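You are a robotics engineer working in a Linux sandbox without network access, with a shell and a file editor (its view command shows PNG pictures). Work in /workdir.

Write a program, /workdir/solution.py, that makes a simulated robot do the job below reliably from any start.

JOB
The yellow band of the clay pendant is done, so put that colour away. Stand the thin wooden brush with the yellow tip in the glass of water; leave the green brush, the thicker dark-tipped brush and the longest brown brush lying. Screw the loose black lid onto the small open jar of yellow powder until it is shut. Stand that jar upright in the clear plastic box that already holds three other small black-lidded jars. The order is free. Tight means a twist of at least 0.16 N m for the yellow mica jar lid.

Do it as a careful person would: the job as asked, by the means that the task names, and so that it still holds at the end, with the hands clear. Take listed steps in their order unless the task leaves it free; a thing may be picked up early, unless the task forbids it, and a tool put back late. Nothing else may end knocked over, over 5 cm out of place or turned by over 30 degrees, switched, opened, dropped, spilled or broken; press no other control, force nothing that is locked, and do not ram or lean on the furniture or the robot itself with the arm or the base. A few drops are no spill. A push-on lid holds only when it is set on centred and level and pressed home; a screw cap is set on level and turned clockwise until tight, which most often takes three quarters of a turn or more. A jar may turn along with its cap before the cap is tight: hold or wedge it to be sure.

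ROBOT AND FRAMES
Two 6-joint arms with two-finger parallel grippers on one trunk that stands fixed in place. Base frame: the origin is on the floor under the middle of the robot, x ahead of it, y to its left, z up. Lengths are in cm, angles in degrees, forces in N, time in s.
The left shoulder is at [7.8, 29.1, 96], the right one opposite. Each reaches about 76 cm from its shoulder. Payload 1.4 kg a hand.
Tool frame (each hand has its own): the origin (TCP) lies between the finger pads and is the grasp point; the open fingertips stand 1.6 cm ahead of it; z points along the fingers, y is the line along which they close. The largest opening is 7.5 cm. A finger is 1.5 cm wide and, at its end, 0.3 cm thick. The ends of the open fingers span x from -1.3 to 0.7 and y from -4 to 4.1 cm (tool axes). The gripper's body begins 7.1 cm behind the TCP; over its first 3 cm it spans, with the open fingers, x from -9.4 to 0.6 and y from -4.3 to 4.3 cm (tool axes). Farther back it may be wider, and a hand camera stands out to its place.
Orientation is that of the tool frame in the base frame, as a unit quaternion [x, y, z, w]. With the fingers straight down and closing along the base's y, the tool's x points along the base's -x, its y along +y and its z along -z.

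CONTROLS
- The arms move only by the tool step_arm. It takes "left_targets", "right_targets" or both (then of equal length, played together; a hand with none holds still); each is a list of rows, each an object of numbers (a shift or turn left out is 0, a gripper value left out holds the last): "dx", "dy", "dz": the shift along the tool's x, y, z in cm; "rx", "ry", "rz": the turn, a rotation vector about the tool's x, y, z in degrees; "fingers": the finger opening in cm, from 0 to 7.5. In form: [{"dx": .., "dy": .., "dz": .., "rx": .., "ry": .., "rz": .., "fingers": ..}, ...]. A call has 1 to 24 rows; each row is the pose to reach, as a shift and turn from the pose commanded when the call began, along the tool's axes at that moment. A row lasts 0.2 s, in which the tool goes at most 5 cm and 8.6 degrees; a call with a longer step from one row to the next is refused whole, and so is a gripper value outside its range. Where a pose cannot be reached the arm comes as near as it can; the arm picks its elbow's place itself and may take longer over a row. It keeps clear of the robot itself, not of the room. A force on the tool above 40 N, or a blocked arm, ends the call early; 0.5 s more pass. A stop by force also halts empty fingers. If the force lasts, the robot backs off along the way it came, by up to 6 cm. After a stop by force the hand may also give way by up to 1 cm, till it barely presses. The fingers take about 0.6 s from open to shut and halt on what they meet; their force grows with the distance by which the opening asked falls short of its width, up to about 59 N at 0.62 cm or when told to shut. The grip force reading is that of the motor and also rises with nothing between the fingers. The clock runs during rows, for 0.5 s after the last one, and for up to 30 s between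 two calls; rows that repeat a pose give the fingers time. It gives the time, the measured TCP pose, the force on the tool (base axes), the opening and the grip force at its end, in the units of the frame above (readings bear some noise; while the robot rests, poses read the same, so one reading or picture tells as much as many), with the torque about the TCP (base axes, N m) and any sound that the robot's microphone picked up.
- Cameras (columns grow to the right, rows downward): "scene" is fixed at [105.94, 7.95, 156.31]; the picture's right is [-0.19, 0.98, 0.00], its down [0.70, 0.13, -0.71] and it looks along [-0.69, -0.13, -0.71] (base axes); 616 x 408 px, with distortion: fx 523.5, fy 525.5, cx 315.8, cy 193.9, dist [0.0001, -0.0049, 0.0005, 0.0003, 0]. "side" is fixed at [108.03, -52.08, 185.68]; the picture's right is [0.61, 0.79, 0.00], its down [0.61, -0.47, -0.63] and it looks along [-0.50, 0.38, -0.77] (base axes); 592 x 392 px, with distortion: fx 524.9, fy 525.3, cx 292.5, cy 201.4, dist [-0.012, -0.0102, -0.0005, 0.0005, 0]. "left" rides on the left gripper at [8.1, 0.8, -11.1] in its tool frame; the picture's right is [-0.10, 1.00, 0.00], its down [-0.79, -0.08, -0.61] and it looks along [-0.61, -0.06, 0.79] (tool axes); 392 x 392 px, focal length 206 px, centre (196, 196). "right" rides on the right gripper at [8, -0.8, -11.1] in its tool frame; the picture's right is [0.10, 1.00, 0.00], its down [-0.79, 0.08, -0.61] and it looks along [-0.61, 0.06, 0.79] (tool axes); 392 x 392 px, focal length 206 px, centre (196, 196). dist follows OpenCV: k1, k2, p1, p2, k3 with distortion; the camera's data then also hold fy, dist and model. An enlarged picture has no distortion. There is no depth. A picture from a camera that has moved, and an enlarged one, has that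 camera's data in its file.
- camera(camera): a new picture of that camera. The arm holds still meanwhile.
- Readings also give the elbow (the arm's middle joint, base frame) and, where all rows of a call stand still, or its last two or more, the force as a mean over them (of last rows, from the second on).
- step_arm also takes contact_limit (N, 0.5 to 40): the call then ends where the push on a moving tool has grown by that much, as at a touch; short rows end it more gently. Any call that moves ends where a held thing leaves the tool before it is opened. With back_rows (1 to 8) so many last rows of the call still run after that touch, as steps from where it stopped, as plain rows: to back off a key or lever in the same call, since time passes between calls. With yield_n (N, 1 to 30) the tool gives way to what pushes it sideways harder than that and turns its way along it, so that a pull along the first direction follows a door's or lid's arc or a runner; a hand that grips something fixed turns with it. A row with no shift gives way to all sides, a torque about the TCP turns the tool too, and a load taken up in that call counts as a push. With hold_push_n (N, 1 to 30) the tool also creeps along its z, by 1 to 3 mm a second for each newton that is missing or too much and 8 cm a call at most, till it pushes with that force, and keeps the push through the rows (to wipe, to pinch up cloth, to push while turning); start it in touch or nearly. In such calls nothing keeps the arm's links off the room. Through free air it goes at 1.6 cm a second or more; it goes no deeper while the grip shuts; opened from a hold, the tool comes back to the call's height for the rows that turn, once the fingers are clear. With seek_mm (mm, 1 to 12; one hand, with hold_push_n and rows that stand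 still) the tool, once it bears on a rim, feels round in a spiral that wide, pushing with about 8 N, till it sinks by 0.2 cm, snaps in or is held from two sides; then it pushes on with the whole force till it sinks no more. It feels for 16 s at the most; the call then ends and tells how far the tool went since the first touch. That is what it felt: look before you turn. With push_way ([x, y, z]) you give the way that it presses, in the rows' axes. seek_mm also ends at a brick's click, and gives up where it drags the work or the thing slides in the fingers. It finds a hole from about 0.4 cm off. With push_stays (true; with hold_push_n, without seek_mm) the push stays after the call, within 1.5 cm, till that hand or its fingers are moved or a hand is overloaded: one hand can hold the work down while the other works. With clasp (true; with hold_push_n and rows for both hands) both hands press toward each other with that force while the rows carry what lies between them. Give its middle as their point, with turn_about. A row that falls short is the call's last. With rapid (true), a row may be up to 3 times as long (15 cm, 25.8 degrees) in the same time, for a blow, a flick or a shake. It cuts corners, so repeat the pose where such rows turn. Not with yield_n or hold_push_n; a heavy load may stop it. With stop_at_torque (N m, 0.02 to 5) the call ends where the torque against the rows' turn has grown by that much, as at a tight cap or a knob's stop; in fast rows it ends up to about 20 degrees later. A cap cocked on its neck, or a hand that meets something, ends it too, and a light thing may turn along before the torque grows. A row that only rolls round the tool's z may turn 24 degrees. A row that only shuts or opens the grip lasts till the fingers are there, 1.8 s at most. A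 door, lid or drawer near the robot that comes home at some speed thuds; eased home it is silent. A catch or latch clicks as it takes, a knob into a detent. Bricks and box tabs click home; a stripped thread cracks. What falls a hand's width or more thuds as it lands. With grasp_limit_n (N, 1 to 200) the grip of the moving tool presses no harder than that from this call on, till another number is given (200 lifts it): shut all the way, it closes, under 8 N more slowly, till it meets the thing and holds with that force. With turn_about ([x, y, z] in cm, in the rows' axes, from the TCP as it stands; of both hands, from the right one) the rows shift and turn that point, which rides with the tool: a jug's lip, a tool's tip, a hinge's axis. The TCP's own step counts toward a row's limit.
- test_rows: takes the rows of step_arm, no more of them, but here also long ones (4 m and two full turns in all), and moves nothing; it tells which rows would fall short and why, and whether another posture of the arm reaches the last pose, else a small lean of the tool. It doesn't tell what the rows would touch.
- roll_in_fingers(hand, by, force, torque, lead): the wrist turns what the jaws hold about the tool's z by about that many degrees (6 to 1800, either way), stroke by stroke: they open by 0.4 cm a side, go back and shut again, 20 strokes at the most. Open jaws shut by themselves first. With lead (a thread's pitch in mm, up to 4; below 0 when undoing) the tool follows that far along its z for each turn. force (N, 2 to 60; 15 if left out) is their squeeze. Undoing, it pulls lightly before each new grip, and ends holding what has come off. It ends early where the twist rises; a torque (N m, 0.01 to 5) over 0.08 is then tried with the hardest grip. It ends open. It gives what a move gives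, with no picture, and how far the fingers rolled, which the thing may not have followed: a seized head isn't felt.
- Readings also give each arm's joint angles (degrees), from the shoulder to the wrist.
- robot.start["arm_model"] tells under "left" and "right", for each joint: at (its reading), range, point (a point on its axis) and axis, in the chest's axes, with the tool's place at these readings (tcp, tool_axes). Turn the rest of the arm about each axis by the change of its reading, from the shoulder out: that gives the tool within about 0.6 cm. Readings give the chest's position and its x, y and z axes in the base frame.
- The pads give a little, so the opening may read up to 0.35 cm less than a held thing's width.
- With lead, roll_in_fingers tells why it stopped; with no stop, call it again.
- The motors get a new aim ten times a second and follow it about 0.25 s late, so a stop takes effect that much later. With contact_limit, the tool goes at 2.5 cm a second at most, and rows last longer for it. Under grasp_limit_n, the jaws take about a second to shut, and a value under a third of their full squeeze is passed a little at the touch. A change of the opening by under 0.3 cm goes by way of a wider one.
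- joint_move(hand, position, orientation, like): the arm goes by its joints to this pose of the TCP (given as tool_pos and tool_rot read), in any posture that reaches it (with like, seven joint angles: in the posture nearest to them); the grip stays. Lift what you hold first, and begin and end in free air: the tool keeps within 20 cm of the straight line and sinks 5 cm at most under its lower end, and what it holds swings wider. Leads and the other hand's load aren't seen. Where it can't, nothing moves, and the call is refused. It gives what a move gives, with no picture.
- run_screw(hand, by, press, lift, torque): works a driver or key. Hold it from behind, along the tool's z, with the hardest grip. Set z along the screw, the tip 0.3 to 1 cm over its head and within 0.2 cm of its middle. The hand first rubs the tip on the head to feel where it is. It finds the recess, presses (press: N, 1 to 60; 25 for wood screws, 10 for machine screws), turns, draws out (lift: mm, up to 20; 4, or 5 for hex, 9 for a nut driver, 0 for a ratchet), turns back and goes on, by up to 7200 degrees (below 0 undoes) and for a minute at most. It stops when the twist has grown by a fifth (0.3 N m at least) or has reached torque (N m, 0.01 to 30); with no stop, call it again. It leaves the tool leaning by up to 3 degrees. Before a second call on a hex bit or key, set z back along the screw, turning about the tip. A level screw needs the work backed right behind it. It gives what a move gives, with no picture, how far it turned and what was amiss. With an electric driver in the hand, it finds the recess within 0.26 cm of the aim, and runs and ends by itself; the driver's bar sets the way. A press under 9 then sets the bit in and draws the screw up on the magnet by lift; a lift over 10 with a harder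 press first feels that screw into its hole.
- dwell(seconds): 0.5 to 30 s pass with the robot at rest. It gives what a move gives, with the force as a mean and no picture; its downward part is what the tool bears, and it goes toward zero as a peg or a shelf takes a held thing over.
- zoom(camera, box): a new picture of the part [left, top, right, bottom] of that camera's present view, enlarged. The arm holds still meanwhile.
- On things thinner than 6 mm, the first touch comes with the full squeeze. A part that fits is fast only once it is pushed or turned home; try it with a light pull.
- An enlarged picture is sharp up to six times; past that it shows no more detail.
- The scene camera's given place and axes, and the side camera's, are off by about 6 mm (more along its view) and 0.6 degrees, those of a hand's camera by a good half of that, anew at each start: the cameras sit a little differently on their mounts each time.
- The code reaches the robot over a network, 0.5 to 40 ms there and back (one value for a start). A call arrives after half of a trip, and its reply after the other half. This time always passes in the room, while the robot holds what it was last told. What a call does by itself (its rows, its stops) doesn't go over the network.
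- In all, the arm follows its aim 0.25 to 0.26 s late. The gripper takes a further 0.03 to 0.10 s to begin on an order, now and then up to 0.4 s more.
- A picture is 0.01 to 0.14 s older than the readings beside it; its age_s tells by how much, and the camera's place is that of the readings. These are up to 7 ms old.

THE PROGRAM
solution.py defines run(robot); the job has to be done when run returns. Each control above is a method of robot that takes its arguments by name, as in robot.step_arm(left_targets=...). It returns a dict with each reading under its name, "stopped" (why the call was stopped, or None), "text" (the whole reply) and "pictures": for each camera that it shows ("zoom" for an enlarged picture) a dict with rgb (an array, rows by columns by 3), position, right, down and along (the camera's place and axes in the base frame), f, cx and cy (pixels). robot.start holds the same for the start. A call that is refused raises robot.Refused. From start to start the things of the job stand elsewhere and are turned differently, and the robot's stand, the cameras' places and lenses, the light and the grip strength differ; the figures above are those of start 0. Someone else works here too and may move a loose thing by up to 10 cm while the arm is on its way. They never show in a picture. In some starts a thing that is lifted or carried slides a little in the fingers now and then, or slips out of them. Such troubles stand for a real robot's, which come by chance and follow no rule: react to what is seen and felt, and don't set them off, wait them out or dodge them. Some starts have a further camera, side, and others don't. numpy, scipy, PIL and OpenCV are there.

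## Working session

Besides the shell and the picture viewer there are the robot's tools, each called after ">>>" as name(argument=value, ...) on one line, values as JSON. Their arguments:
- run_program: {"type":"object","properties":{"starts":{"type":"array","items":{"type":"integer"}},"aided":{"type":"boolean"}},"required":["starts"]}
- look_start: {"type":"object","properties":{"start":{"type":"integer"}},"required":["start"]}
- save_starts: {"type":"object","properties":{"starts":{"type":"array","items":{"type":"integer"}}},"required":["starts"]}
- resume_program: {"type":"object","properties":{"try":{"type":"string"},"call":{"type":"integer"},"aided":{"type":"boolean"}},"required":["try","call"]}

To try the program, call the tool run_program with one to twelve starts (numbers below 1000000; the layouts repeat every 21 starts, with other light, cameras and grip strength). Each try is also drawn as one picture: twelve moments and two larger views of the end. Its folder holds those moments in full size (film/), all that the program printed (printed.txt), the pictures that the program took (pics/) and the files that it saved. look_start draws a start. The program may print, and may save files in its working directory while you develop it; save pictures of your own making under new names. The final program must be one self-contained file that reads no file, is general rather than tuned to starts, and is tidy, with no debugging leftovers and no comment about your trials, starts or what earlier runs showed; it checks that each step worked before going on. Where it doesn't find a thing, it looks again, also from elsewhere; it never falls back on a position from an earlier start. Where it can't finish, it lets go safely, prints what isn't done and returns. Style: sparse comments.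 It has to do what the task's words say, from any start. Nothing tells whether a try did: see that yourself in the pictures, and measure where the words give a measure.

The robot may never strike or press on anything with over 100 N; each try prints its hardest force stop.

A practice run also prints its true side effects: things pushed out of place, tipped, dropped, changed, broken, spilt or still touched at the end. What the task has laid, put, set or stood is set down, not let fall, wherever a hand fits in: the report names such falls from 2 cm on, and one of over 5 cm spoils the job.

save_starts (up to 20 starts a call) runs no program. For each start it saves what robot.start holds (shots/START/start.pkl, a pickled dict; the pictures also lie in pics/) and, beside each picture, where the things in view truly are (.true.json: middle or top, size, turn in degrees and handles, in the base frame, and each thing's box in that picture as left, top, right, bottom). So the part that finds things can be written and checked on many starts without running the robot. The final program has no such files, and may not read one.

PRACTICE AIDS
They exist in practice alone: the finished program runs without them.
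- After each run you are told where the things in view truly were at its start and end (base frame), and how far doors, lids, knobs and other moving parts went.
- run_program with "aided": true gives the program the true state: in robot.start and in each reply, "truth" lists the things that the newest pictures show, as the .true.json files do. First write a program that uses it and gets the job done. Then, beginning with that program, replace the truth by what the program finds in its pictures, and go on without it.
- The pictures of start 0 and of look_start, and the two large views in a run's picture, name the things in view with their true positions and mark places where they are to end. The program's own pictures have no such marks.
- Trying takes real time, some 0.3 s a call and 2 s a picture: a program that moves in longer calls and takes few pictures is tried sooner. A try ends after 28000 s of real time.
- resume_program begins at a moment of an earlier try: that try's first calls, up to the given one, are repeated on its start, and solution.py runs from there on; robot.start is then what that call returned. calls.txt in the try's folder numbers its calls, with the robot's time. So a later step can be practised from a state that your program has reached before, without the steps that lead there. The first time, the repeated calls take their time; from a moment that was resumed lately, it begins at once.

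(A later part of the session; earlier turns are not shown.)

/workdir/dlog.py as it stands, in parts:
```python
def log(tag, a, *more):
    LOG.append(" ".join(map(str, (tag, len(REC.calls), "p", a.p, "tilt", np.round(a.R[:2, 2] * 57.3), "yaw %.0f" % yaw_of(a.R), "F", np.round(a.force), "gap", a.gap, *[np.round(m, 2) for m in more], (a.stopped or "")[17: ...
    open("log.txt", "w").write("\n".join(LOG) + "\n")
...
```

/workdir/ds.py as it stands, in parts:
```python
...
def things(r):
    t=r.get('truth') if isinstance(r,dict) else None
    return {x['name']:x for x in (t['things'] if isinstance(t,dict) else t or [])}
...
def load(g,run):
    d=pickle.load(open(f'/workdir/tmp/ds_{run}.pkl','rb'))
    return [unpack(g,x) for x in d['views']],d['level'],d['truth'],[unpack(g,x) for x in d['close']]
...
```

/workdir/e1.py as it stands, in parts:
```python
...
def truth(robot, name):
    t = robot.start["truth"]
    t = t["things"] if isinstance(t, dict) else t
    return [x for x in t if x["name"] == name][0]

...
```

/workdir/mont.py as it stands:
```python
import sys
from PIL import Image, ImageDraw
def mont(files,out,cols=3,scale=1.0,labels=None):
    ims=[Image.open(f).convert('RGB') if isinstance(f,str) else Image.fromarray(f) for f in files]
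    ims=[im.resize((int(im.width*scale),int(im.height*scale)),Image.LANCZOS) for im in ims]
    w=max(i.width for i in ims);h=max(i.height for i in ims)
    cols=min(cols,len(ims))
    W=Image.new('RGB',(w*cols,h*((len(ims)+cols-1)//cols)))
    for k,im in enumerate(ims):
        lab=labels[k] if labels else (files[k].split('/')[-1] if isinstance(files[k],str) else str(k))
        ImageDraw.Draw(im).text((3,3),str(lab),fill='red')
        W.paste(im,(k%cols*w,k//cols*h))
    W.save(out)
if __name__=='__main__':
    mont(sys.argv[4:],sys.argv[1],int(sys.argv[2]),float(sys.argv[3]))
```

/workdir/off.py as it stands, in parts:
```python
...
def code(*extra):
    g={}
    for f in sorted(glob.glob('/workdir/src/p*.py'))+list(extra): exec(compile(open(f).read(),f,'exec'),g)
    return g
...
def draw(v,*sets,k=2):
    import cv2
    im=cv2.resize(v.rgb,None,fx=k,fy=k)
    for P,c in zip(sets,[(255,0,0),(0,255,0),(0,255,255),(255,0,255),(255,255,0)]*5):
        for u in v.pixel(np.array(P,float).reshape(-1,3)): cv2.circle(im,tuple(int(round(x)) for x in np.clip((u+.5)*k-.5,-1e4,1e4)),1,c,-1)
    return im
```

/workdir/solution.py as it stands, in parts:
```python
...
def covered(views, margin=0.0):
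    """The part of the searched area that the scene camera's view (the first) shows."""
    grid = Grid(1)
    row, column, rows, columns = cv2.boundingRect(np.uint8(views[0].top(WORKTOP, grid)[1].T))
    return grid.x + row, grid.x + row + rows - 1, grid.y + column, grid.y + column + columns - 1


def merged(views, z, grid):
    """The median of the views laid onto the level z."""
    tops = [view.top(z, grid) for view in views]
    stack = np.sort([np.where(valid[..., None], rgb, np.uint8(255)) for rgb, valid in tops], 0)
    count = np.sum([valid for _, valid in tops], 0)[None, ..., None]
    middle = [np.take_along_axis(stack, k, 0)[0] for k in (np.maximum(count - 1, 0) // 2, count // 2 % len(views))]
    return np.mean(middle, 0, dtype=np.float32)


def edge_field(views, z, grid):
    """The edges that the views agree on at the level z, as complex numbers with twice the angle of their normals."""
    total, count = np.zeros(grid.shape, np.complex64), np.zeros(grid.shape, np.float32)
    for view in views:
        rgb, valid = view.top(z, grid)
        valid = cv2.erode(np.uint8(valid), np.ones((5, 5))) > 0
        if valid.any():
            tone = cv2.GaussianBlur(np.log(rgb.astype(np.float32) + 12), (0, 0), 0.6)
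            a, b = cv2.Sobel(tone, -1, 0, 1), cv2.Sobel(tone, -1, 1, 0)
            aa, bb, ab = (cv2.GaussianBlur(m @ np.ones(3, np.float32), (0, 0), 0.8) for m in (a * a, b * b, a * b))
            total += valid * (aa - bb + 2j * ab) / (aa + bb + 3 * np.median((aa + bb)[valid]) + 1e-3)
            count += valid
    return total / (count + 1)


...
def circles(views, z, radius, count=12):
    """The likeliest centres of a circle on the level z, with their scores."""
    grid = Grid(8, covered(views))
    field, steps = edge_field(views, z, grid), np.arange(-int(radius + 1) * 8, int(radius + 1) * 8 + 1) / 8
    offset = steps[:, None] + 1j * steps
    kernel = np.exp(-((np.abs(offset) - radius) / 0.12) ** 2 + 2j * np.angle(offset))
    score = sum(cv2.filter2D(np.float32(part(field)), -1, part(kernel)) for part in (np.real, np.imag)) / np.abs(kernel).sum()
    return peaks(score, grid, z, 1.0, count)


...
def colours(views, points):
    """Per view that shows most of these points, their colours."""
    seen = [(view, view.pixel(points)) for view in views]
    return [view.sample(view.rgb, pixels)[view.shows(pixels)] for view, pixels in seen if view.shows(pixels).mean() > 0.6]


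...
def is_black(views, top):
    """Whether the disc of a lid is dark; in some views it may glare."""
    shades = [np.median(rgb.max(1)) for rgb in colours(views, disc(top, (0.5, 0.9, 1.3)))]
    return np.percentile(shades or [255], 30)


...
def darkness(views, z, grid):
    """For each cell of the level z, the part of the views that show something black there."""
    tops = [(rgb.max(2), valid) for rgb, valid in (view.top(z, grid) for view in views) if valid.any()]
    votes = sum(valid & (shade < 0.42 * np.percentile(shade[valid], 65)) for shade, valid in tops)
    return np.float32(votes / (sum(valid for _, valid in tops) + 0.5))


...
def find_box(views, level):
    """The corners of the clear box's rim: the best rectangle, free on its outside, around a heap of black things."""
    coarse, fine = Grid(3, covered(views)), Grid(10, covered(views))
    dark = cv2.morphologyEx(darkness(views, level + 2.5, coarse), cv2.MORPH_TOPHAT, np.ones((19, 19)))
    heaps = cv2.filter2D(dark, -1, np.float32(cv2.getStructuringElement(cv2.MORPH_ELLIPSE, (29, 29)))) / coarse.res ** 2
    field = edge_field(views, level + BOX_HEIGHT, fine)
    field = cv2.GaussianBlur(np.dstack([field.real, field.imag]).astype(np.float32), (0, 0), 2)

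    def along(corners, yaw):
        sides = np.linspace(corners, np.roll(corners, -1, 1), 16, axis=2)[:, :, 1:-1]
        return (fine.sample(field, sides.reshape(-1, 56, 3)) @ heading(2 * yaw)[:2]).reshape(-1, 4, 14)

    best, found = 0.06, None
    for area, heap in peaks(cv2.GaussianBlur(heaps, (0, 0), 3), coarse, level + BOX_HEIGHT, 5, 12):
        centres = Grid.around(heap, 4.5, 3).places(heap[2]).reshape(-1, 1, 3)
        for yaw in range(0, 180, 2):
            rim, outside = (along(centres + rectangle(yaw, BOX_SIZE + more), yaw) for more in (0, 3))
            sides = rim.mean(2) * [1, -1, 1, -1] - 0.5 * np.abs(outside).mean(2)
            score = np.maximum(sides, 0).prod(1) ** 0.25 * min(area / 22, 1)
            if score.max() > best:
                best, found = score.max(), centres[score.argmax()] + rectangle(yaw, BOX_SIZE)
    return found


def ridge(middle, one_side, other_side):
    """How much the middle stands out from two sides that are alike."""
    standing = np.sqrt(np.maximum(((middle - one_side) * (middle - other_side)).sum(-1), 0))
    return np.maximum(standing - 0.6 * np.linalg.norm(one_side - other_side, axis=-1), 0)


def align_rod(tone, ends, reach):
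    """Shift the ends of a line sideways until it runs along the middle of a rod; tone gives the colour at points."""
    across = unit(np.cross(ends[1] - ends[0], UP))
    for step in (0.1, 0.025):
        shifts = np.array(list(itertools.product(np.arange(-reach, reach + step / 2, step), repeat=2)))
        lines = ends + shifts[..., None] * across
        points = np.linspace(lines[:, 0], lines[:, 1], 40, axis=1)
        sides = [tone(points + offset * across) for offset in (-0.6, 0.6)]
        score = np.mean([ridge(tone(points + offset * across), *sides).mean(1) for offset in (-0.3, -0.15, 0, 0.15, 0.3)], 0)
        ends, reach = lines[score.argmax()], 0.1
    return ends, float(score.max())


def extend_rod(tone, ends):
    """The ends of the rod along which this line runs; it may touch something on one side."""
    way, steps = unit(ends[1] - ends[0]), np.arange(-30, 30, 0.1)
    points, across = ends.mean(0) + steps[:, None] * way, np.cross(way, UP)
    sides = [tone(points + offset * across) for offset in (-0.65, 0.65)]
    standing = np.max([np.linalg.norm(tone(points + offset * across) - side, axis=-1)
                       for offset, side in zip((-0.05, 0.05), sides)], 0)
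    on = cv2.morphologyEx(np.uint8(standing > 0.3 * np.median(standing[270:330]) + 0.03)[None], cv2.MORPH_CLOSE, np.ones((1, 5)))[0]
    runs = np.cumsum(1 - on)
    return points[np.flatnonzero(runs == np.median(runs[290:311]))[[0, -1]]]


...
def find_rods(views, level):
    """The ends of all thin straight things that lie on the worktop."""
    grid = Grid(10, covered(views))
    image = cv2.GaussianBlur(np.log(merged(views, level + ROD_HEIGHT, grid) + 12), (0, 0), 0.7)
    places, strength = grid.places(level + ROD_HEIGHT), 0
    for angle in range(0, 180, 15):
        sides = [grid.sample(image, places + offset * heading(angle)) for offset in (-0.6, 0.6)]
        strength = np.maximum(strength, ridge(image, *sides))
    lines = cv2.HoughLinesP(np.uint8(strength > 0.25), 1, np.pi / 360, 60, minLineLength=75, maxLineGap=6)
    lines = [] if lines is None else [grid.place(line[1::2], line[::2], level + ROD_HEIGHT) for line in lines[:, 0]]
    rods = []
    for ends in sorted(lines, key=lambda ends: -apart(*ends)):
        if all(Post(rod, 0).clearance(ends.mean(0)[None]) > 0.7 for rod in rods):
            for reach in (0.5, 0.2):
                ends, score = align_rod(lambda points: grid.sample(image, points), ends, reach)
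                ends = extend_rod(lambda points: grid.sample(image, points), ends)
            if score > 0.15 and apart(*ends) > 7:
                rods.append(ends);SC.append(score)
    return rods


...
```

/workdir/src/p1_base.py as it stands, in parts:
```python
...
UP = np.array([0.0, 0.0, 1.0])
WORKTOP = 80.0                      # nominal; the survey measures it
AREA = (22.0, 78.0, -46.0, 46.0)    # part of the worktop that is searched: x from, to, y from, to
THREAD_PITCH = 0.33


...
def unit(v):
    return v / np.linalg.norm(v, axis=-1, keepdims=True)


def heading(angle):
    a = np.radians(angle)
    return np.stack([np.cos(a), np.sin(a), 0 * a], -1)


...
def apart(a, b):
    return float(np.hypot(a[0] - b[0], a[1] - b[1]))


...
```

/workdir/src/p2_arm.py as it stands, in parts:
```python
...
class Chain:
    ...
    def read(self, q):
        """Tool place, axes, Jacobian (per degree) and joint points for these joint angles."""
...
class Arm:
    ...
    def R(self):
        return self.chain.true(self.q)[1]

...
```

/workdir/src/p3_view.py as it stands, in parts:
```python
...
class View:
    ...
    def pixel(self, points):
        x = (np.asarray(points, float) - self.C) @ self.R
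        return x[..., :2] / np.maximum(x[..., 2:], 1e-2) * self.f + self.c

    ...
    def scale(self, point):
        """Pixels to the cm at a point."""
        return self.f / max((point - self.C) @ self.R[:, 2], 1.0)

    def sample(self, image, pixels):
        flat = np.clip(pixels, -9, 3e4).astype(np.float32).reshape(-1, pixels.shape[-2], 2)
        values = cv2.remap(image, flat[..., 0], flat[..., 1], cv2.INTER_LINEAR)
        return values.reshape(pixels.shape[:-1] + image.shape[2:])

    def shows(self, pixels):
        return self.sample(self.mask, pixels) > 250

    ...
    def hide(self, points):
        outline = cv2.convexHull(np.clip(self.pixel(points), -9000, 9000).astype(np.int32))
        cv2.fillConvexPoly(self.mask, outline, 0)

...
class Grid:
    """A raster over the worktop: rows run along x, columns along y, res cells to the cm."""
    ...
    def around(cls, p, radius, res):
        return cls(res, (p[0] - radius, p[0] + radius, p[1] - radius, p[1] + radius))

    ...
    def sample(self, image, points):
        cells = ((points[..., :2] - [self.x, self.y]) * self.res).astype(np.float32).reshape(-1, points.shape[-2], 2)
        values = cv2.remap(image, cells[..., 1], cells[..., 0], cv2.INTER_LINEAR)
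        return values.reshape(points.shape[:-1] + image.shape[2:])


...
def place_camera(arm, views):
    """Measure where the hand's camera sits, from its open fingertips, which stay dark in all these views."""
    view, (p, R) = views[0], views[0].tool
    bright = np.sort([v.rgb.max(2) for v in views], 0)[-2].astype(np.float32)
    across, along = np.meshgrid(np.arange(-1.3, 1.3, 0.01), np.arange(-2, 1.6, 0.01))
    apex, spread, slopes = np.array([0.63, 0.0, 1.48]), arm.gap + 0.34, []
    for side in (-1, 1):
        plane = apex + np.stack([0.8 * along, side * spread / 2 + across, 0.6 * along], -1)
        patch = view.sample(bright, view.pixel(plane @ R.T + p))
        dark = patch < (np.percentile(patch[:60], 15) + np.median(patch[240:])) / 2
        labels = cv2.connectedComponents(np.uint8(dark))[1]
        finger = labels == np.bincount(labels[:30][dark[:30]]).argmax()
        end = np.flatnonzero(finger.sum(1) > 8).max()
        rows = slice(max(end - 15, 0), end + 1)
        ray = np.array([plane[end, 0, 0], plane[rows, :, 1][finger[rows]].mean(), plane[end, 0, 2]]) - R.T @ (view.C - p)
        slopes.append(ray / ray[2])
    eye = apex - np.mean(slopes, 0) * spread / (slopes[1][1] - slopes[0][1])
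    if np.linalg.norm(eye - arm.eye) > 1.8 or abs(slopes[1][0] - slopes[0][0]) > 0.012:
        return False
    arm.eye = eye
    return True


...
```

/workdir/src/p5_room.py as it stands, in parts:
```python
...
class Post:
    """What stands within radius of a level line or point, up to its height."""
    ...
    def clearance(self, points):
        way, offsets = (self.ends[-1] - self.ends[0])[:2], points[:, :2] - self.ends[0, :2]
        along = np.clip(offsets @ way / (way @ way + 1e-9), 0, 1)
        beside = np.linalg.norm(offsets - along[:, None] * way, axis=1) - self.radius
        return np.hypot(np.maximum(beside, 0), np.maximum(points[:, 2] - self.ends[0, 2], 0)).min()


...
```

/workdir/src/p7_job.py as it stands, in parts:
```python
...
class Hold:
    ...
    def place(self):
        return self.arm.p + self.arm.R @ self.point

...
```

```bash
cd /workdir && cp -r src tmp/src_backup_0150 && python3 - <<'EOF'
s=open('src/p1_base.py').read()
s=s.replace('''THREAD_PITCH = 0.33
''','''
LID_RADIUS, LID_HEIGHT, THREAD_PITCH = 1.8, 1.45, 0.33
JAR_RADIUS, JAR_HEIGHT, CLOSED_HEIGHT = 1.73, 3.3, 3.62
GLASS_RADIUS, GLASS_HEIGHT, GLASS_DEPTH = 3.4, 7.6, 7.0
BOX_SIZE, BOX_HEIGHT = np.array([15.9, 11.9]), 3.6
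BRUSH_LENGTH, ROD_HEIGHT = 20.0, 0.45
APEX = np.array([0.63, 0.0, 1.48])  # the corner of a fingertip, in the tool frame
''')
open('src/p1_base.py','w').write(s)
s=open('src/p3_view.py').read()
s=s.replace("apex, spread, slopes = np.array([0.63, 0.0, 1.48]), arm.gap + 0.34, []","spread, slopes = arm.gap + 0.34, []").replace("plane = apex + np","plane = APEX + np").replace("eye = apex - np","eye = APEX - np")
open('src/p3_view.py','w').write(s)
EOF
cat > src/p4_find.py <<'EOF'
# ---------------------------------------------------------------- outlines

LEVEL = np.eye(3)


def tones(rgb, blur=0.7):
    """A picture on a scale on which dark and bright edges count alike."""
    return cv2.GaussianBlur(np.log(rgb.astype(np.float32) + 12), (0, 0), blur)


def ring(centre, radius, count=60, axes=LEVEL):
    angles = np.arange(count) * 360 / count
    return centre + radius * heading(angles) @ axes.T, heading(angles + 90) @ axes.T


def wall(view, top, radius, height, axes):
    """The edges that a view has of a cylinder's wall: the near lower rim and both sides, with their tangents."""
    points, tangents = ring(top, radius, 60, axes)
    facing = ((points - top) * (view.C - points)).sum(1) > 0
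    drop = -height * axes[:, 2]
    sides = points[facing != np.roll(facing, 1)]
    sides = np.concatenate([sides + s * drop for s in np.linspace(0.1, 0.9, 5)])
    return np.concatenate([points[facing] + drop, sides]), np.concatenate([tangents[facing], np.tile(drop, (len(sides), 1))])


def lid_edges(view, top, axes):
    bevel = 0.12
    parts = ring(top, LID_RADIUS - bevel, 60, axes), wall(view, top - bevel * axes[:, 2], LID_RADIUS, LID_HEIGHT - bevel, axes)
    return [np.concatenate(p) for p in zip(*parts)]


def jar_edges(view, top, axes):
    parts = ring(top, 1.56, 60, axes), ring(top, 1.4, 60, axes), wall(view, top - 1.4 * axes[:, 2], JAR_RADIUS, 1.75, axes)
    return [np.concatenate(p) for p in zip(*parts)]


def steps_at(view, tone, points, tangents, shifts, width):
    """For each shift of a curve, the picture's change across it and along it, and which of its points are in view."""
    along = unit(view.pixel(points + 0.01 * tangents) - view.pixel(points)) * max(width * view.scale(points.mean(0)), 0.9)
    pixels = view.pixel(points + shifts[:, None])
    changes = [np.linalg.norm(view.sample(tone, pixels + way) - view.sample(tone, pixels - way), axis=-1)
               for way in (along[:, ::-1] * [1, -1], along)]
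    return *changes, view.shows(pixels)


def fit(view, edges, top, axes, reach, depth=0.5):
    """Move a round thing, by reach in its plane and depth along the view, until its edges lie best on the picture's."""
    ways, tone = np.array([axes[:, 0], axes[:, 1], unit(top - view.C)]), tones(view.rgb)
    for step in (0.16, 0.06, 0.02):
        steps = [np.arange(-int(r / s), int(r / s) + 1) * s for r, s in ((reach, step), (reach, step), (depth, 2.5 * step))]
        shifts = np.stack(np.meshgrid(*steps), -1).reshape(-1, 3) @ ways
        across, _, seen = steps_at(view, tone, *edges(view, top, axes), shifts, 0.7 * step + 0.02)
        score = (seen * across / (across + 0.5)).sum(1) / np.maximum(seen.sum(1), 0.7 * seen.sum(1).max() + 1)
        top, reach, depth = top + shifts[score.argmax()], 1.6 * step, min(depth, 3.5 * step)
    return top, float(score.max())


def support(view, edges, top, axes):
    """The part of a thing's edges that the picture truly shows."""
    shifts = 0.04 * np.vstack([0 * UP, view.R.T[:2], -view.R.T[:2]])
    across, along, seen = steps_at(view, tones(view.rgb, 1.2), *edges(view, top, axes), shifts, 0.07)
    return ((across > np.maximum(2.5 * along, 0.1)).any(0) & seen[0]).sum() / max(seen[0].sum(), 0.4 * seen.shape[1])


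def locate(view, edges, top):
    """The top of an upright round thing near the expected place, or None."""
    top, _ = fit(view, edges, top, LEVEL, 2.0)
    return top if support(view, edges, top, LEVEL) > 0.55 else None
EOF
cat > t7.py <<'EOF'
import off,ds,numpy as np,cv2,sys,time,itertools
from mont import mont
g=off.code();globals().update({k:v for k,v in g.items() if not k.startswith('__')})
rng=np.random.default_rng(0);R={}
for run in ds.RUNS:
    views,level,T,close=ds.load(g,run)
    for v in close:
        if v.f<300 or 'yellow mica jar lid' not in v.truth: continue
        L=np.array(v.truth['yellow mica jar lid']['centre'])+0.73*UP
        kind='hover' if L[2]<82 else 'closed' if L[2]<84.5 else 'jar' if L[2]<92 else None
        if not kind: continue
        edges=lid_edges
        if kind=='jar':
            v.hide(np.concatenate([ring(L - h * UP, LID_RADIUS + 0.1)[0] for h in (0, LID_HEIGHT)]))
            L=np.array(v.truth['yellow mica jar']['centre'])+1.6*UP;edges=jar_edges
        for k in range(3):
            t=time.time();p,s=fit(v,edges,L+np.r_[rng.uniform(-1.2,1.2,2),rng.normal(0,.15)],LEVEL,2.0)
            R.setdefault(kind,[]).append([*(p-L),s,support(v,edges,p,LEVEL),time.time()-t])
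        for a in range(0,360,45):
            p,s=fit(v,edges,L+4*heading(a),LEVEL,2.0)
            if apart(p,L)>0.5: R.setdefault(kind+' false',[]).append([apart(p,L),0,0,s,support(v,edges,p,LEVEL),0])
for k,r in R.items():
    r=np.array(r);print(k,len(r),'\n  mean',r.mean(0),'sd',r.std(0),'\n  min',r.min(0),'max',r.max(0), np.sort(r[:,4])[-5:] if 'false' in k else np.sort(r[:,4])[:7])
EOF
python3 t7.py
```

```text
hover 27 
  mean [-0.05 -0.17  0.02  0.52  0.93  0.04] sd [0.11 0.12 0.15 0.04 0.04 0.01] 
  min [-0.29 -0.38 -0.26  0.49  0.87  0.04] max [ 0.15 -0.    0.32  0.61  1.    0.07] [0.87 0.89 0.89 0.9  0.9  0.9  0.91]
hover false 72 
  mean [2.73 0.   0.   0.27 0.38 0.  ] sd [0.63 0.   0.   0.05 0.1  0.  ] 
  min [1.36 0.   0.   0.19 0.2  0.  ] max [4.45 0.   0.   0.38 0.66 0.  ] [0.54 0.55 0.57 0.57 0.66]
jar 30 
  mean [-0.05  0.03 -0.21  0.55  0.98  0.06] sd [0.07 0.15 0.16 0.02 0.03 0.  ] 
  min [-0.15 -0.36 -0.44  0.51  0.92  0.05] max [0.1  0.2  0.09 0.59 1.   0.07] [0.92 0.92 0.92 0.94 0.95 0.95 0.96]
jar false 80 
  mean [3.4  0.   0.   0.26 0.35 0.  ] sd [1.41 0.   0.   0.06 0.1  0.  ] 
  min [1.55 0.   0.   0.18 0.18 0.  ] max [6.62 0.   0.   0.68 0.66 0.  ] [0.59 0.62 0.63 0.63 0.66]
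closed 57 
  mean [0.21 0.11 0.02 0.62 0.98 0.04] sd [0.25 0.15 0.15 0.03 0.02 0.  ] 
  min [-0.21 -0.17 -0.24  0.51  0.9   0.04] max [1.08 0.35 0.33 0.69 1.   0.05] [0.9  0.95 0.95 0.95 0.95 0.95 0.95]
closed false 152 
  mean [3.47 0.   0.   0.3  0.47 0.  ] sd [0.95 0.   0.   0.05 0.1  0.  ] 
  min [0.84 0.   0.   0.15 0.24 0.  ] max [7.29 0.   0.   0.41 0.74 0.  ] [0.67 0.68 0.69 0.71 0.74]
```

```bash
cd /workdir && cat > t8.py <<'EOF'
import off,ds,numpy as np,cv2,sys,time,itertools
from mont import mont
g=off.code();globals().update({k:v for k,v in g.items() if not k.startswith('__')})
V=[]
for run in ds.RUNS:
    views,level,T,close=ds.load(g,run)
    for v in close:
        if v.f<300 or 'yellow mica jar lid' not in v.truth: continue
        L=np.array(v.truth['yellow mica jar lid']['centre'])+0.73*UP
        if not 84.5<L[2]<92: continue
        l,_=fit(v,lid_edges,L,LEVEL,0.6);v.off=l-L
        v.hide(np.concatenate([ring(l - h * UP, LID_RADIUS + 0.1)[0] for h in (0, LID_HEIGHT)]))
        v.J=np.array(v.truth['yellow mica jar']['centre'])+1.6*UP;V.append(v)
print(V[0].truth['yellow mica jar'],V[0].truth['yellow mica jar lid'])
print('lid off',np.array([v.off for v in V]).T)
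ims=[]
for a,b,c,d,e in [(1.56,1.4,1.73,1.4,1.75),(1.54,1.38,1.71,1.4,1.75),(1.54,1.38,1.73,1.4,1.75),(1.55,1.35,1.73,1.4,1.75),(1.52,1.36,1.73,1.4,1.75),(1.54,1.38,1.75,1.4,1.75),(1.54,1.38,1.73,1.2,1.9),(1.54,1.38,1.73,1.2,2.05),(1.54,1.38,1.73,1.2,1.75)]:
    def edges(view,top,axes):
        parts = ring(top, a, 60, axes), ring(top, b, 60, axes), wall(view, top - d * axes[:, 2], c, e, axes)
        return [np.concatenate(p) for p in zip(*parts)]
    R=[fit(v,edges,v.J,LEVEL,1.0,0.7) for v in V];E=np.array([q-v.J-v.off for (q,_),v in zip(R,V)])
    print(a,b,c,d,e,'score %.3f'%np.mean([r[1] for r in R]),E.mean(0),E.std(0))
    if not ims: ims=[np.uint8((off.draw(V[i],edges(V[i],R[i][0],LEVEL)[0],k=2)[50:700,50:700]/255)**0.7*255) for i in (0,2,3,5)]
mont(ims,'tmp/m.png',2,0.9)
EOF
python3 t8.py
```

```text
{'name': 'yellow mica jar', 'centre': [46.1, 15.5, 81.8], 'size': [3.5, 3.5, 3.3], 'yaw': 161.0, 'tilt': 0, 'foot_top_z': [80.1, 83.4]} {'name': 'yellow mica jar lid', 'centre': [46.1, 15.3, 87.3], 'size': [3.6, 3.6, 1.4], 'yaw': -33.0, 'tilt': 1, 'foot_top_z': [86.5, 88.1]}
lid off [[ 0.04  0.   -0.07  0.1   0.   -0.04 -0.09 -0.03  0.04  0.01]
 [-0.16  0.03  0.03  0.16 -0.06 -0.01 -0.45  0.1  -0.03 -0.  ]
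 [-0.   -0.04 -0.12 -0.2   0.   -0.04  0.16 -0.08  0.04  0.12]]
1.56 1.4 1.73 1.4 1.75 score 0.553 [-0.05  0.06 -0.14] [0.03 0.07 0.13]
1.54 1.38 1.71 1.4 1.75 score 0.549 [-0.06 -0.   -0.04] [0.03 0.06 0.11]
1.54 1.38 1.73 1.4 1.75 score 0.541 [-0.05  0.06 -0.2 ] [0.03 0.07 0.11]
1.55 1.35 1.73 1.4 1.75 score 0.520 [-0.06  0.05 -0.17] [0.03 0.06 0.11]
1.52 1.36 1.73 1.4 1.75 score 0.518 [-0.07  0.08 -0.23] [0.03 0.08 0.18]
1.54 1.38 1.75 1.4 1.75 score 0.531 [-0.05  0.16 -0.44] [0.04 0.1  0.14]
1.54 1.38 1.73 1.2 1.9 score 0.549 [-0.05  0.02 -0.09] [0.03 0.05 0.11]
1.54 1.38 1.73 1.2 2.05 score 0.514 [-0.05  0.15 -0.45] [0.04 0.11 0.15]
1.54 1.38 1.73 1.2 1.75 score 0.556 [-0.07 -0.05  0.09] [0.03 0.08 0.14]
```

View /workdir/tmp/m.png

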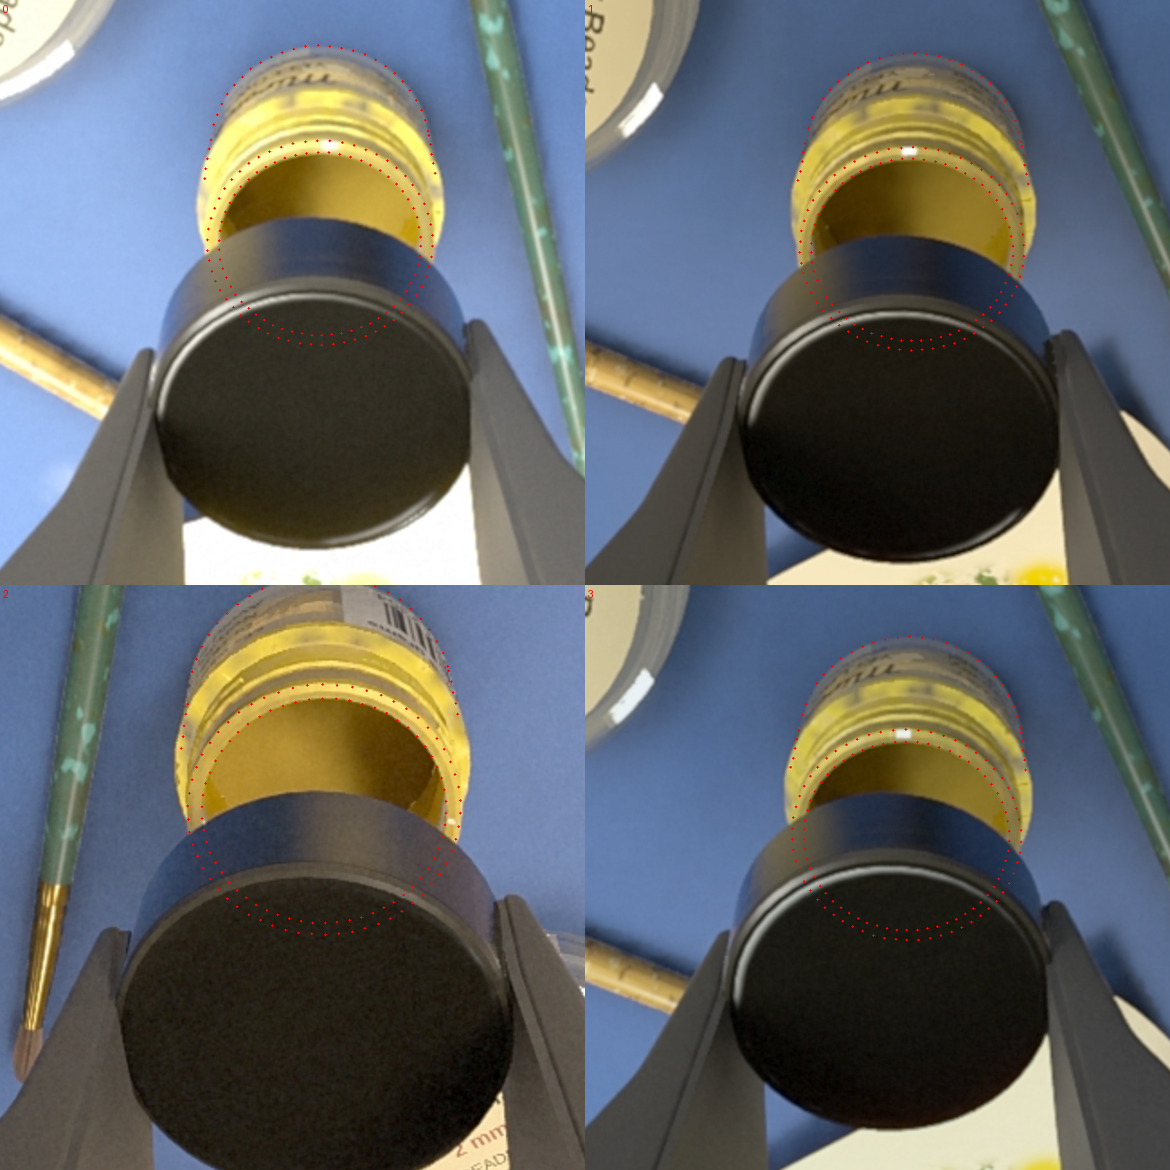

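```bash
cd /workdir && python3 - <<'EOF'
s=open('src/p4_find.py').read()
s=s.replace("ring(top, 1.56, 60, axes), ring(top, 1.4, 60, axes), wall(view, top - 1.4 * axes[:, 2], JAR_RADIUS, 1.75, axes)","ring(top, 1.55, 60, axes), ring(top, 1.39, 60, axes), wall(view, top - 1.2 * axes[:, 2], JAR_RADIUS, 1.8, axes)")
s=s.replace("> 0.55 else None","> 0.75 else None")
open('src/p4_find.py','w').write(s)
EOF
cat > src/p6_things.py <<'EOF'
# ---------------------------------------------------------------- finding things

def covered(views):
    """The part of the searched area that the scene camera's view (the first) shows."""
    grid = Grid(1)
    row, column, rows, columns = cv2.boundingRect(np.uint8(views[0].top(WORKTOP, grid)[1].T))
    return grid.x + row, grid.x + row + rows - 1, grid.y + column, grid.y + column + columns - 1


def merged(views, z, grid):
    """The median of the views laid onto the level z."""
    tops = [view.top(z, grid) for view in views]
    stack = np.sort([np.where(valid[..., None], rgb, np.uint8(255)) for rgb, valid in tops], 0)
    count = np.sum([valid for _, valid in tops], 0)[None, ..., None]
    middle = [np.take_along_axis(stack, k, 0)[0] for k in (np.maximum(count - 1, 0) // 2, count // 2 % len(views))]
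    return np.mean(middle, 0, dtype=np.float32)


def edge_field(views, z, grid):
    """The edges that the views agree on at the level z, as complex numbers with twice the angle of their normals."""
    total, count = np.zeros(grid.shape, np.complex64), np.zeros(grid.shape, np.float32)
    for view in views:
        rgb, valid = view.top(z, grid)
        valid = cv2.erode(np.uint8(valid), np.ones((5, 5))) > 0
        if valid.any():
            tone = tones(rgb, 0.6)
            a, b = cv2.Sobel(tone, -1, 0, 1), cv2.Sobel(tone, -1, 1, 0)
            aa, bb, ab = (cv2.GaussianBlur(m @ np.ones(3, np.float32), (0, 0), 0.8) for m in (a * a, b * b, a * b))
            total += valid * (aa - bb + 2j * ab) / (aa + bb + 3 * np.median((aa + bb)[valid]) + 1e-3)
            count += valid
    return total / (count + 1)


def peaks(score, grid, z, spacing, least):
    """The local maxima above least, best first, as (score, place)."""
    size = 2 * int(spacing * grid.res) + 1
    rows, columns = np.nonzero((score == cv2.dilate(score, np.ones((size, size)))) & (score > least))
    order = np.argsort(-score[rows, columns])[:12]
    return list(zip(score[rows, columns][order], grid.place(rows[order], columns[order], z)))


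def circles(views, z, radius, least):
    """The likeliest centres of a circle on the level z, with their scores."""
    grid = Grid(8, covered(views))
    field, steps = edge_field(views, z, grid), np.arange(-int(radius + 1) * 8, int(radius + 1) * 8 + 1) / 8
    offset = steps[:, None] + 1j * steps
    kernel = np.exp(-((np.abs(offset) - radius) / 0.12) ** 2 + 2j * np.angle(offset))
    score = sum(cv2.filter2D(np.float32(part(field)), -1, part(kernel)) for part in (np.real, np.imag))
    return peaks(score / np.abs(kernel).sum(), grid, z, 1.0, least)


def colours(views, points):
    """Per view that shows most of these points, their colours."""
    seen = [(view, view.pixel(points)) for view in views]
    return [view.sample(view.rgb, pixels)[view.shows(pixels)] for view, pixels in seen if view.shows(pixels).mean() > 0.6]


def disc(centre, radii):
    return np.concatenate([ring(centre, radius, 20)[0] for radius in radii])


def yellowness(views, points):
    shares = []
    for rgb in colours(views, points):
        r, g, b = np.float32(rgb).T + 6
        strong = np.clip(5 * (np.minimum(r, g) - b) / np.maximum(r, g) - 2, 0, 1)
        shares.append((strong * np.clip(4 - 11 * np.abs(np.log(r / g) - 0.12), 0, 1)).mean())
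    return np.median(shares or [0])


def is_black(views, top):
    """Whether the disc of a lid is dark; in some views it may glare."""
    shades = [np.median(rgb.max(1)) for rgb in colours(views, disc(top, (0.5, 0.9, 1.3)))]
    return np.percentile(shades or [255], 30) < 70


def closed_jars(views, level, least=0.36):
    return [(s, top) for s, top in circles(views, level + 0.1 + CLOSED_HEIGHT, LID_RADIUS, least) if is_black(views, top)]


def find_lid(views, level):
    jars = closed_jars(views, level)
    for score, top in circles(views, level + 0.1 + LID_HEIGHT, LID_RADIUS, 0.4):
        if is_black(views, top) and all(s < score or apart(top, jar) > 2.5 for s, jar in jars):
            return top
    return None


def find_jar(views, level):
    mouths = circles(views, level + 0.05 + JAR_HEIGHT, 1.5, 0.4)
    return next((top for _, top in mouths if yellowness(views, disc(top - 0.3 * UP, (1.2, 1.5))) > 0.12), None)


def find_glass(views, level):
    return next((rim for _, rim in circles(views, level + 0.1 + GLASS_HEIGHT, GLASS_RADIUS - 0.1, 0.28)), None)


def darkness(views, z, grid):
    """For each cell of the level z, the part of the views that show something black there."""
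    tops = [(rgb.max(2), valid) for rgb, valid in (view.top(z, grid) for view in views) if valid.any()]
    votes = sum(valid & (shade < 0.42 * np.percentile(shade[valid], 65)) for shade, valid in tops)
    return np.float32(votes / (sum(valid for _, valid in tops) + 0.5))


def rectangle(yaw, size):
    return np.array([(1, 1), (1, -1), (-1, -1), (-1, 1)]) * size / 2 @ heading(np.array([yaw, yaw + 90]))


def find_box(views, level):
    """The corners of the clear box's rim: the best rectangle, free on its outside, around a heap of black things."""
    coarse, fine = Grid(3, covered(views)), Grid(10, covered(views))
    dark = cv2.morphologyEx(darkness(views, level + 2.5, coarse), cv2.MORPH_TOPHAT, np.ones((19, 19)))
    heaps = cv2.filter2D(dark, -1, np.float32(cv2.getStructuringElement(cv2.MORPH_ELLIPSE, (29, 29)))) / coarse.res ** 2
    field = edge_field(views, level + BOX_HEIGHT, fine)
    field = cv2.GaussianBlur(np.dstack([field.real, field.imag]).astype(np.float32), (0, 0), 2)

    def along(corners, yaw):
        sides = np.linspace(corners, np.roll(corners, -1, 1), 16, axis=2)[:, :, 1:-1]
        return (fine.sample(field, sides.reshape(-1, 56, 3)) @ heading(2 * yaw)[:2]).reshape(-1, 4, 14)

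    best, found = 0.06, None
    for area, heap in peaks(cv2.GaussianBlur(heaps, (0, 0), 3), coarse, level + BOX_HEIGHT, 5, 4):
        centres = Grid.around(heap, 4.5, 3).places(heap[2]).reshape(-1, 1, 3)
        for yaw in range(0, 180, 2):
            rim, outside = (along(centres + rectangle(yaw, BOX_SIZE + more), yaw) for more in (0, 3))
            sides = rim.mean(2) * [1, -1, 1, -1] - 0.5 * np.abs(outside).mean(2)
            score = np.maximum(sides, 0).prod(1) ** 0.25 * min(area / 22, 1)
            if score.max() > best:
                best, found = score.max(), centres[score.argmax()] + rectangle(yaw, BOX_SIZE)
    return found


def ridge(middle, one_side, other_side):
    """How much the middle stands out from two sides that are alike."""
    standing = np.sqrt(np.maximum(((middle - one_side) * (middle - other_side)).sum(-1), 0))
    return np.maximum(standing - 0.6 * np.linalg.norm(one_side - other_side, axis=-1), 0)


def align_rod(tone, ends, reach):
    """Shift the ends of a line sideways until it runs along the middle of a rod; tone gives the colour at points."""
    across = unit(np.cross(ends[1] - ends[0], UP))
    for step in (0.1, 0.025):
        shifts = np.array(list(itertools.product(np.arange(-reach, reach + step / 2, step), repeat=2)))
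        lines = ends + shifts[..., None] * across
        points = np.linspace(lines[:, 0], lines[:, 1], 40, axis=1)
        sides = [tone(points + offset * across) for offset in (-0.6, 0.6)]
        score = np.mean([ridge(tone(points + offset * across), *sides).mean(1) for offset in (-0.3, -0.15, 0, 0.15, 0.3)], 0)
        ends, reach = lines[score.argmax()], 0.1
    return ends, float(score.max())


def extend_rod(tone, ends):
    """The ends of the rod along which this line runs; it may touch something on one side."""
    way, steps = unit(ends[1] - ends[0]), np.arange(-30, 30, 0.1)
    points, across = ends.mean(0) + steps[:, None] * way, np.cross(way, UP)
    standing = np.max([np.linalg.norm(tone(points + near * across) - tone(points + far * across), axis=-1)
                       for near, far in ((-0.05, -0.65), (0.05, 0.65))], 0)
    on = np.uint8(standing > 0.3 * np.median(standing[270:330]) + 0.03)
    runs = np.cumsum(1 - cv2.morphologyEx(on[None], cv2.MORPH_CLOSE, np.ones((1, 5)))[0])
    return points[np.flatnonzero((runs == np.median(runs[290:311])) | (np.abs(steps) < 0.5))[[0, -1]]]


def find_rods(views, level):
    """The ends of all thin straight things that lie on the worktop."""
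    grid, z = Grid(10, covered(views)), level + ROD_HEIGHT
    image = tones(merged(views, z, grid))

    def tone(points):
        return grid.sample(image, points)

    places = grid.places(z)
    strength = np.max([ridge(image, tone(places - 0.6 * way), tone(places + 0.6 * way)) for way in heading(np.arange(0, 180, 15))], 0)
    lines = cv2.HoughLinesP(np.uint8(strength > 0.25), 1, np.pi / 360, 60, minLineLength=75, maxLineGap=6)
    lines = [] if lines is None else [grid.place(line[1::2], line[::2], z) for line in lines[:, 0]]
    rods = []

    def is_new(ends):
        return all(Post(rod, 0).clearance(ends.mean(0)[None]) > 0.7 for rod in rods)

    for ends in filter(is_new, sorted(lines, key=lambda ends: -apart(*ends))):
        for reach in (0.5, 0.2):
            ends, score = align_rod(tone, ends, reach)
            ends = extend_rod(tone, ends)
        if score > 0.11 and 7 < apart(*ends) < 30 and is_new(ends):
            rods.append(ends)
    return rods


def find_brush(views, level):
    """The tip and the far end of the rod whose tip is yellow."""
    best, found = 0.1, None
    for rod in find_rods(views, level):
        for tip, end in (rod, rod[::-1]):
            way = unit(end - tip)
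            yellow = yellowness(views, tip + np.linspace(0.3, 1.1, 8)[:, None] * way)
            score = yellow * np.exp(-((apart(tip, end) - BRUSH_LENGTH) / 5) ** 2)
            if score > best:
                best, found = score, np.array([tip, tip + BRUSH_LENGTH * way])
    return found


def locate_brush(view, ends):
    """The brush, lined up with what a close view shows of it; or None."""
    image, line = tones(view.rgb), np.linspace(*ends, 81)
    shown = np.flatnonzero(view.shows(view.pixel(line)))
    if len(shown) < 24:
        return None
    part, score = align_rod(lambda points: view.sample(image, view.pixel(points)), line[shown[[0, -1]]], 0.9)
    way = unit(part[1] - part[0])
    tip = part[0] - apart(ends[0], line[shown[0]]) * way
    return np.array([tip, tip + BRUSH_LENGTH * way]) if score > 0.2 else None


FINDERS = {"glass": find_glass, "jar": find_jar, "lid": find_lid, "brush": find_brush, "box": find_box}
EOF
cat > t9.py <<'EOF'
import off,ds,numpy as np,cv2,sys,time,itertools
from mont import mont
g=off.code();globals().update({k:v for k,v in g.items() if not k.startswith('__')})
NAMES = {"lid": "yellow mica jar lid", "jar": "yellow mica jar", "glass": "brush water glass", "brush": "round paint brush", "box": "clear pigment box"}
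def tp(T,kind):
    x=T[NAMES[kind]];c, way = np.array(x.get("centre", x.get("top")), float), heading(x["yaw"])
    if kind == "brush": return np.array([c + 10 * way, c - 10 * way])
    if kind == "box": return c
    return c + {"lid": 0.73, "jar": 1.6, "glass": 3.8}[kind] * UP
if __name__=='__main__':
  for run in sys.argv[1:] or ds.RUNS:
    views,level,T,close=ds.load(g,run);s=run;t=time.time()
    for k,f in FINDERS.items():
        p=f(views,level)
        if p is None: s+=f' {k} NONE';continue
        e=(p.mean(0) if k=='box' else p)-tp(T,k);s+=f' {k} {e[...,:2].ravel()}'
    print(s,round(time.time()-t,1))
    print('   closed',*[f'{p[0]:.0f},{p[1]:.0f}:{sc:.2f}' for sc,p in closed_jars(views,level,0.25)],'rods',*[f'{e.mean(0)[0]:.0f},{e.mean(0)[1]:.0f}:L{apart(*e):.0f}' for e in find_rods(views,level)])
    b=find_brush(views,level)
    for v in close:
        if v.f<300 and v.held is None and v.side=='left' and v.tool[0][2]<87 and apart(v.tool[0],b.mean(0))<5:
            r=locate_brush(v,b);print('   brush close',None if r is None else (r-tp(T,'brush'))[:,:2].ravel())
EOF
python3 t9.py
```

```text
026_start0 glass [-0.12 -0.08] jar [-0.1  0. ] lid [-0.12  0.  ] brush [-0.22 -0.06 -0.02 -0.05] box [-0.07  0.1 ] 3.3
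   closed 55,2:0.67 55,28:0.63 59,-16:0.50 50,35:0.40 rods 36,16:L20 41,19:L23 39,15:L17 51,-2:L15 51,19:L12 36,0:L11 61,-30:L8 42,-39:L10
   brush close [-0.22 -0.06 -0.02 -0.05]
027_start1 glass [-0.12  0.18] jar [0.02 0.12] lid [0.   0.12] brush [ 0.    0.   -0.02  0.  ] box [-0.07  0.43] 3.8
   closed 50,23:0.65 45,30:0.56 50,-3:0.55 41,11:0.54 54,-21:0.51 55,-18:0.26 rods 31,12:L20 37,14:L23 34,10:L17 62,5:L14 56,-24:L18 44,-6:L19 47,14:L12 58,35:L11 60,-23:L10 37,-44:L10 56,-35:L10 30,-4:L9
   brush close [-0.24 -0.01  0.05  0.01]
027_start2 glass [-0.12  0.05] jar [-0.1   0.03] lid [-0.12  0.12] brush [-0.22 -0.01 -0.07 -0.  ] box [-0.07  0.1 ] 3.9
   closed 55,23:0.63 55,-3:0.55 50,30:0.48 58,-21:0.45 42,6:0.27 rods 36,11:L20 41,14:L23 39,10:L18 52,14:L12 41,-44:L12
   brush close [-0.18 -0.01  0.13  0.01]
027_start3 glass [0.   0.05] jar [0.02 0.12] lid [0. 0.] brush [-0.01 -0.05  0.11 -0.04] box [ 0.27 -0.23] 3.7
   closed 55,2:0.66 56,28:0.59 59,-16:0.58 51,35:0.43 42,10:0.26 rods 36,16:L20 44,-1:L30 39,15:L17 42,19:L23 73,8:L20 51,39:L13 41,-39:L11 68,11:L22 71,24:L14 64,15:L20 52,19:L12
   brush close [-0.07 -0.05  0.08 -0.04]
027_start4 glass [0.   0.05] jar [0.02 0.  ] lid [0.   0.12] brush [-0.    0.    0.03  0.01] box [-0.07  0.1 ] 4.2
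   closed 50,23:0.64 50,-3:0.63 54,-21:0.52 45,30:0.52 41,11:0.51 rods 31,12:L20 39,-6:L29 37,14:L23 34,10:L18 63,5:L12 47,14:L13 50,18:L13 58,-21:L10 36,-44:L12
   brush close [-0.14 -0.    0.08  0.01]
027_start5 glass [-0.12 -0.07] jar [-0.1  -0.12] lid [-0.12 -0.12] brush [-0.12 -0.15 -0.02 -0.15] box [-0.07  0.1 ] 4.0
   closed 55,23:0.66 55,-3:0.58 50,30:0.53 58,-21:0.46 rods 36,11:L20 45,-6:L28 39,10:L18 41,14:L23 51,14:L11 41,-44:L11 63,27:L12
   brush close [-0.24 -0.16 -0.07 -0.15]
027_start6 glass [-0.12  0.18] jar [-0.23  0.12] lid [-0.25  0.12] brush [-0.27  0.05 -0.12  0.06] box [-0.4   0.43] 3.3
   closed 50,23:0.65 50,-3:0.59 54,-21:0.52 45,30:0.35 rods 31,12:L20 40,-6:L28 36,14:L23 34,10:L17 49,35:L20 47,14:L12 36,-44:L10 58,-21:L10 60,-22:L10
   brush close [-0.15  0.06  0.13  0.07]
027_start7 glass [-0.12  0.05] jar [-0.1  0. ] lid [-0.12  0.12] brush [-0.15 -0.05 -0.09 -0.05] box [-0.07  0.1 ] 3.9
   closed 55,23:0.56 55,-3:0.53 50,30:0.45 58,-21:0.42 rods 45,-6:L28 36,11:L20 39,10:L17 41,14:L23 51,14:L11 41,-44:L11 74,19:L7
   brush close [-0.23 -0.06  0.01 -0.05]
027_start9 glass [ 0.12 -0.07] jar [0.15 0.03] lid [0.12 0.12] brush [-0.03  0.05  0.15  0.06] box [0.27 0.43] 4.0
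   closed 56,23:0.72 55,-3:0.69 50,30:0.55 59,-21:0.54 rods 45,-6:L28 36,12:L20 42,14:L23 39,10:L17 51,14:L11 73,16:L15 42,-44:L11 64,28:L10
   brush close [-0.05  0.05  0.35  0.07]
```

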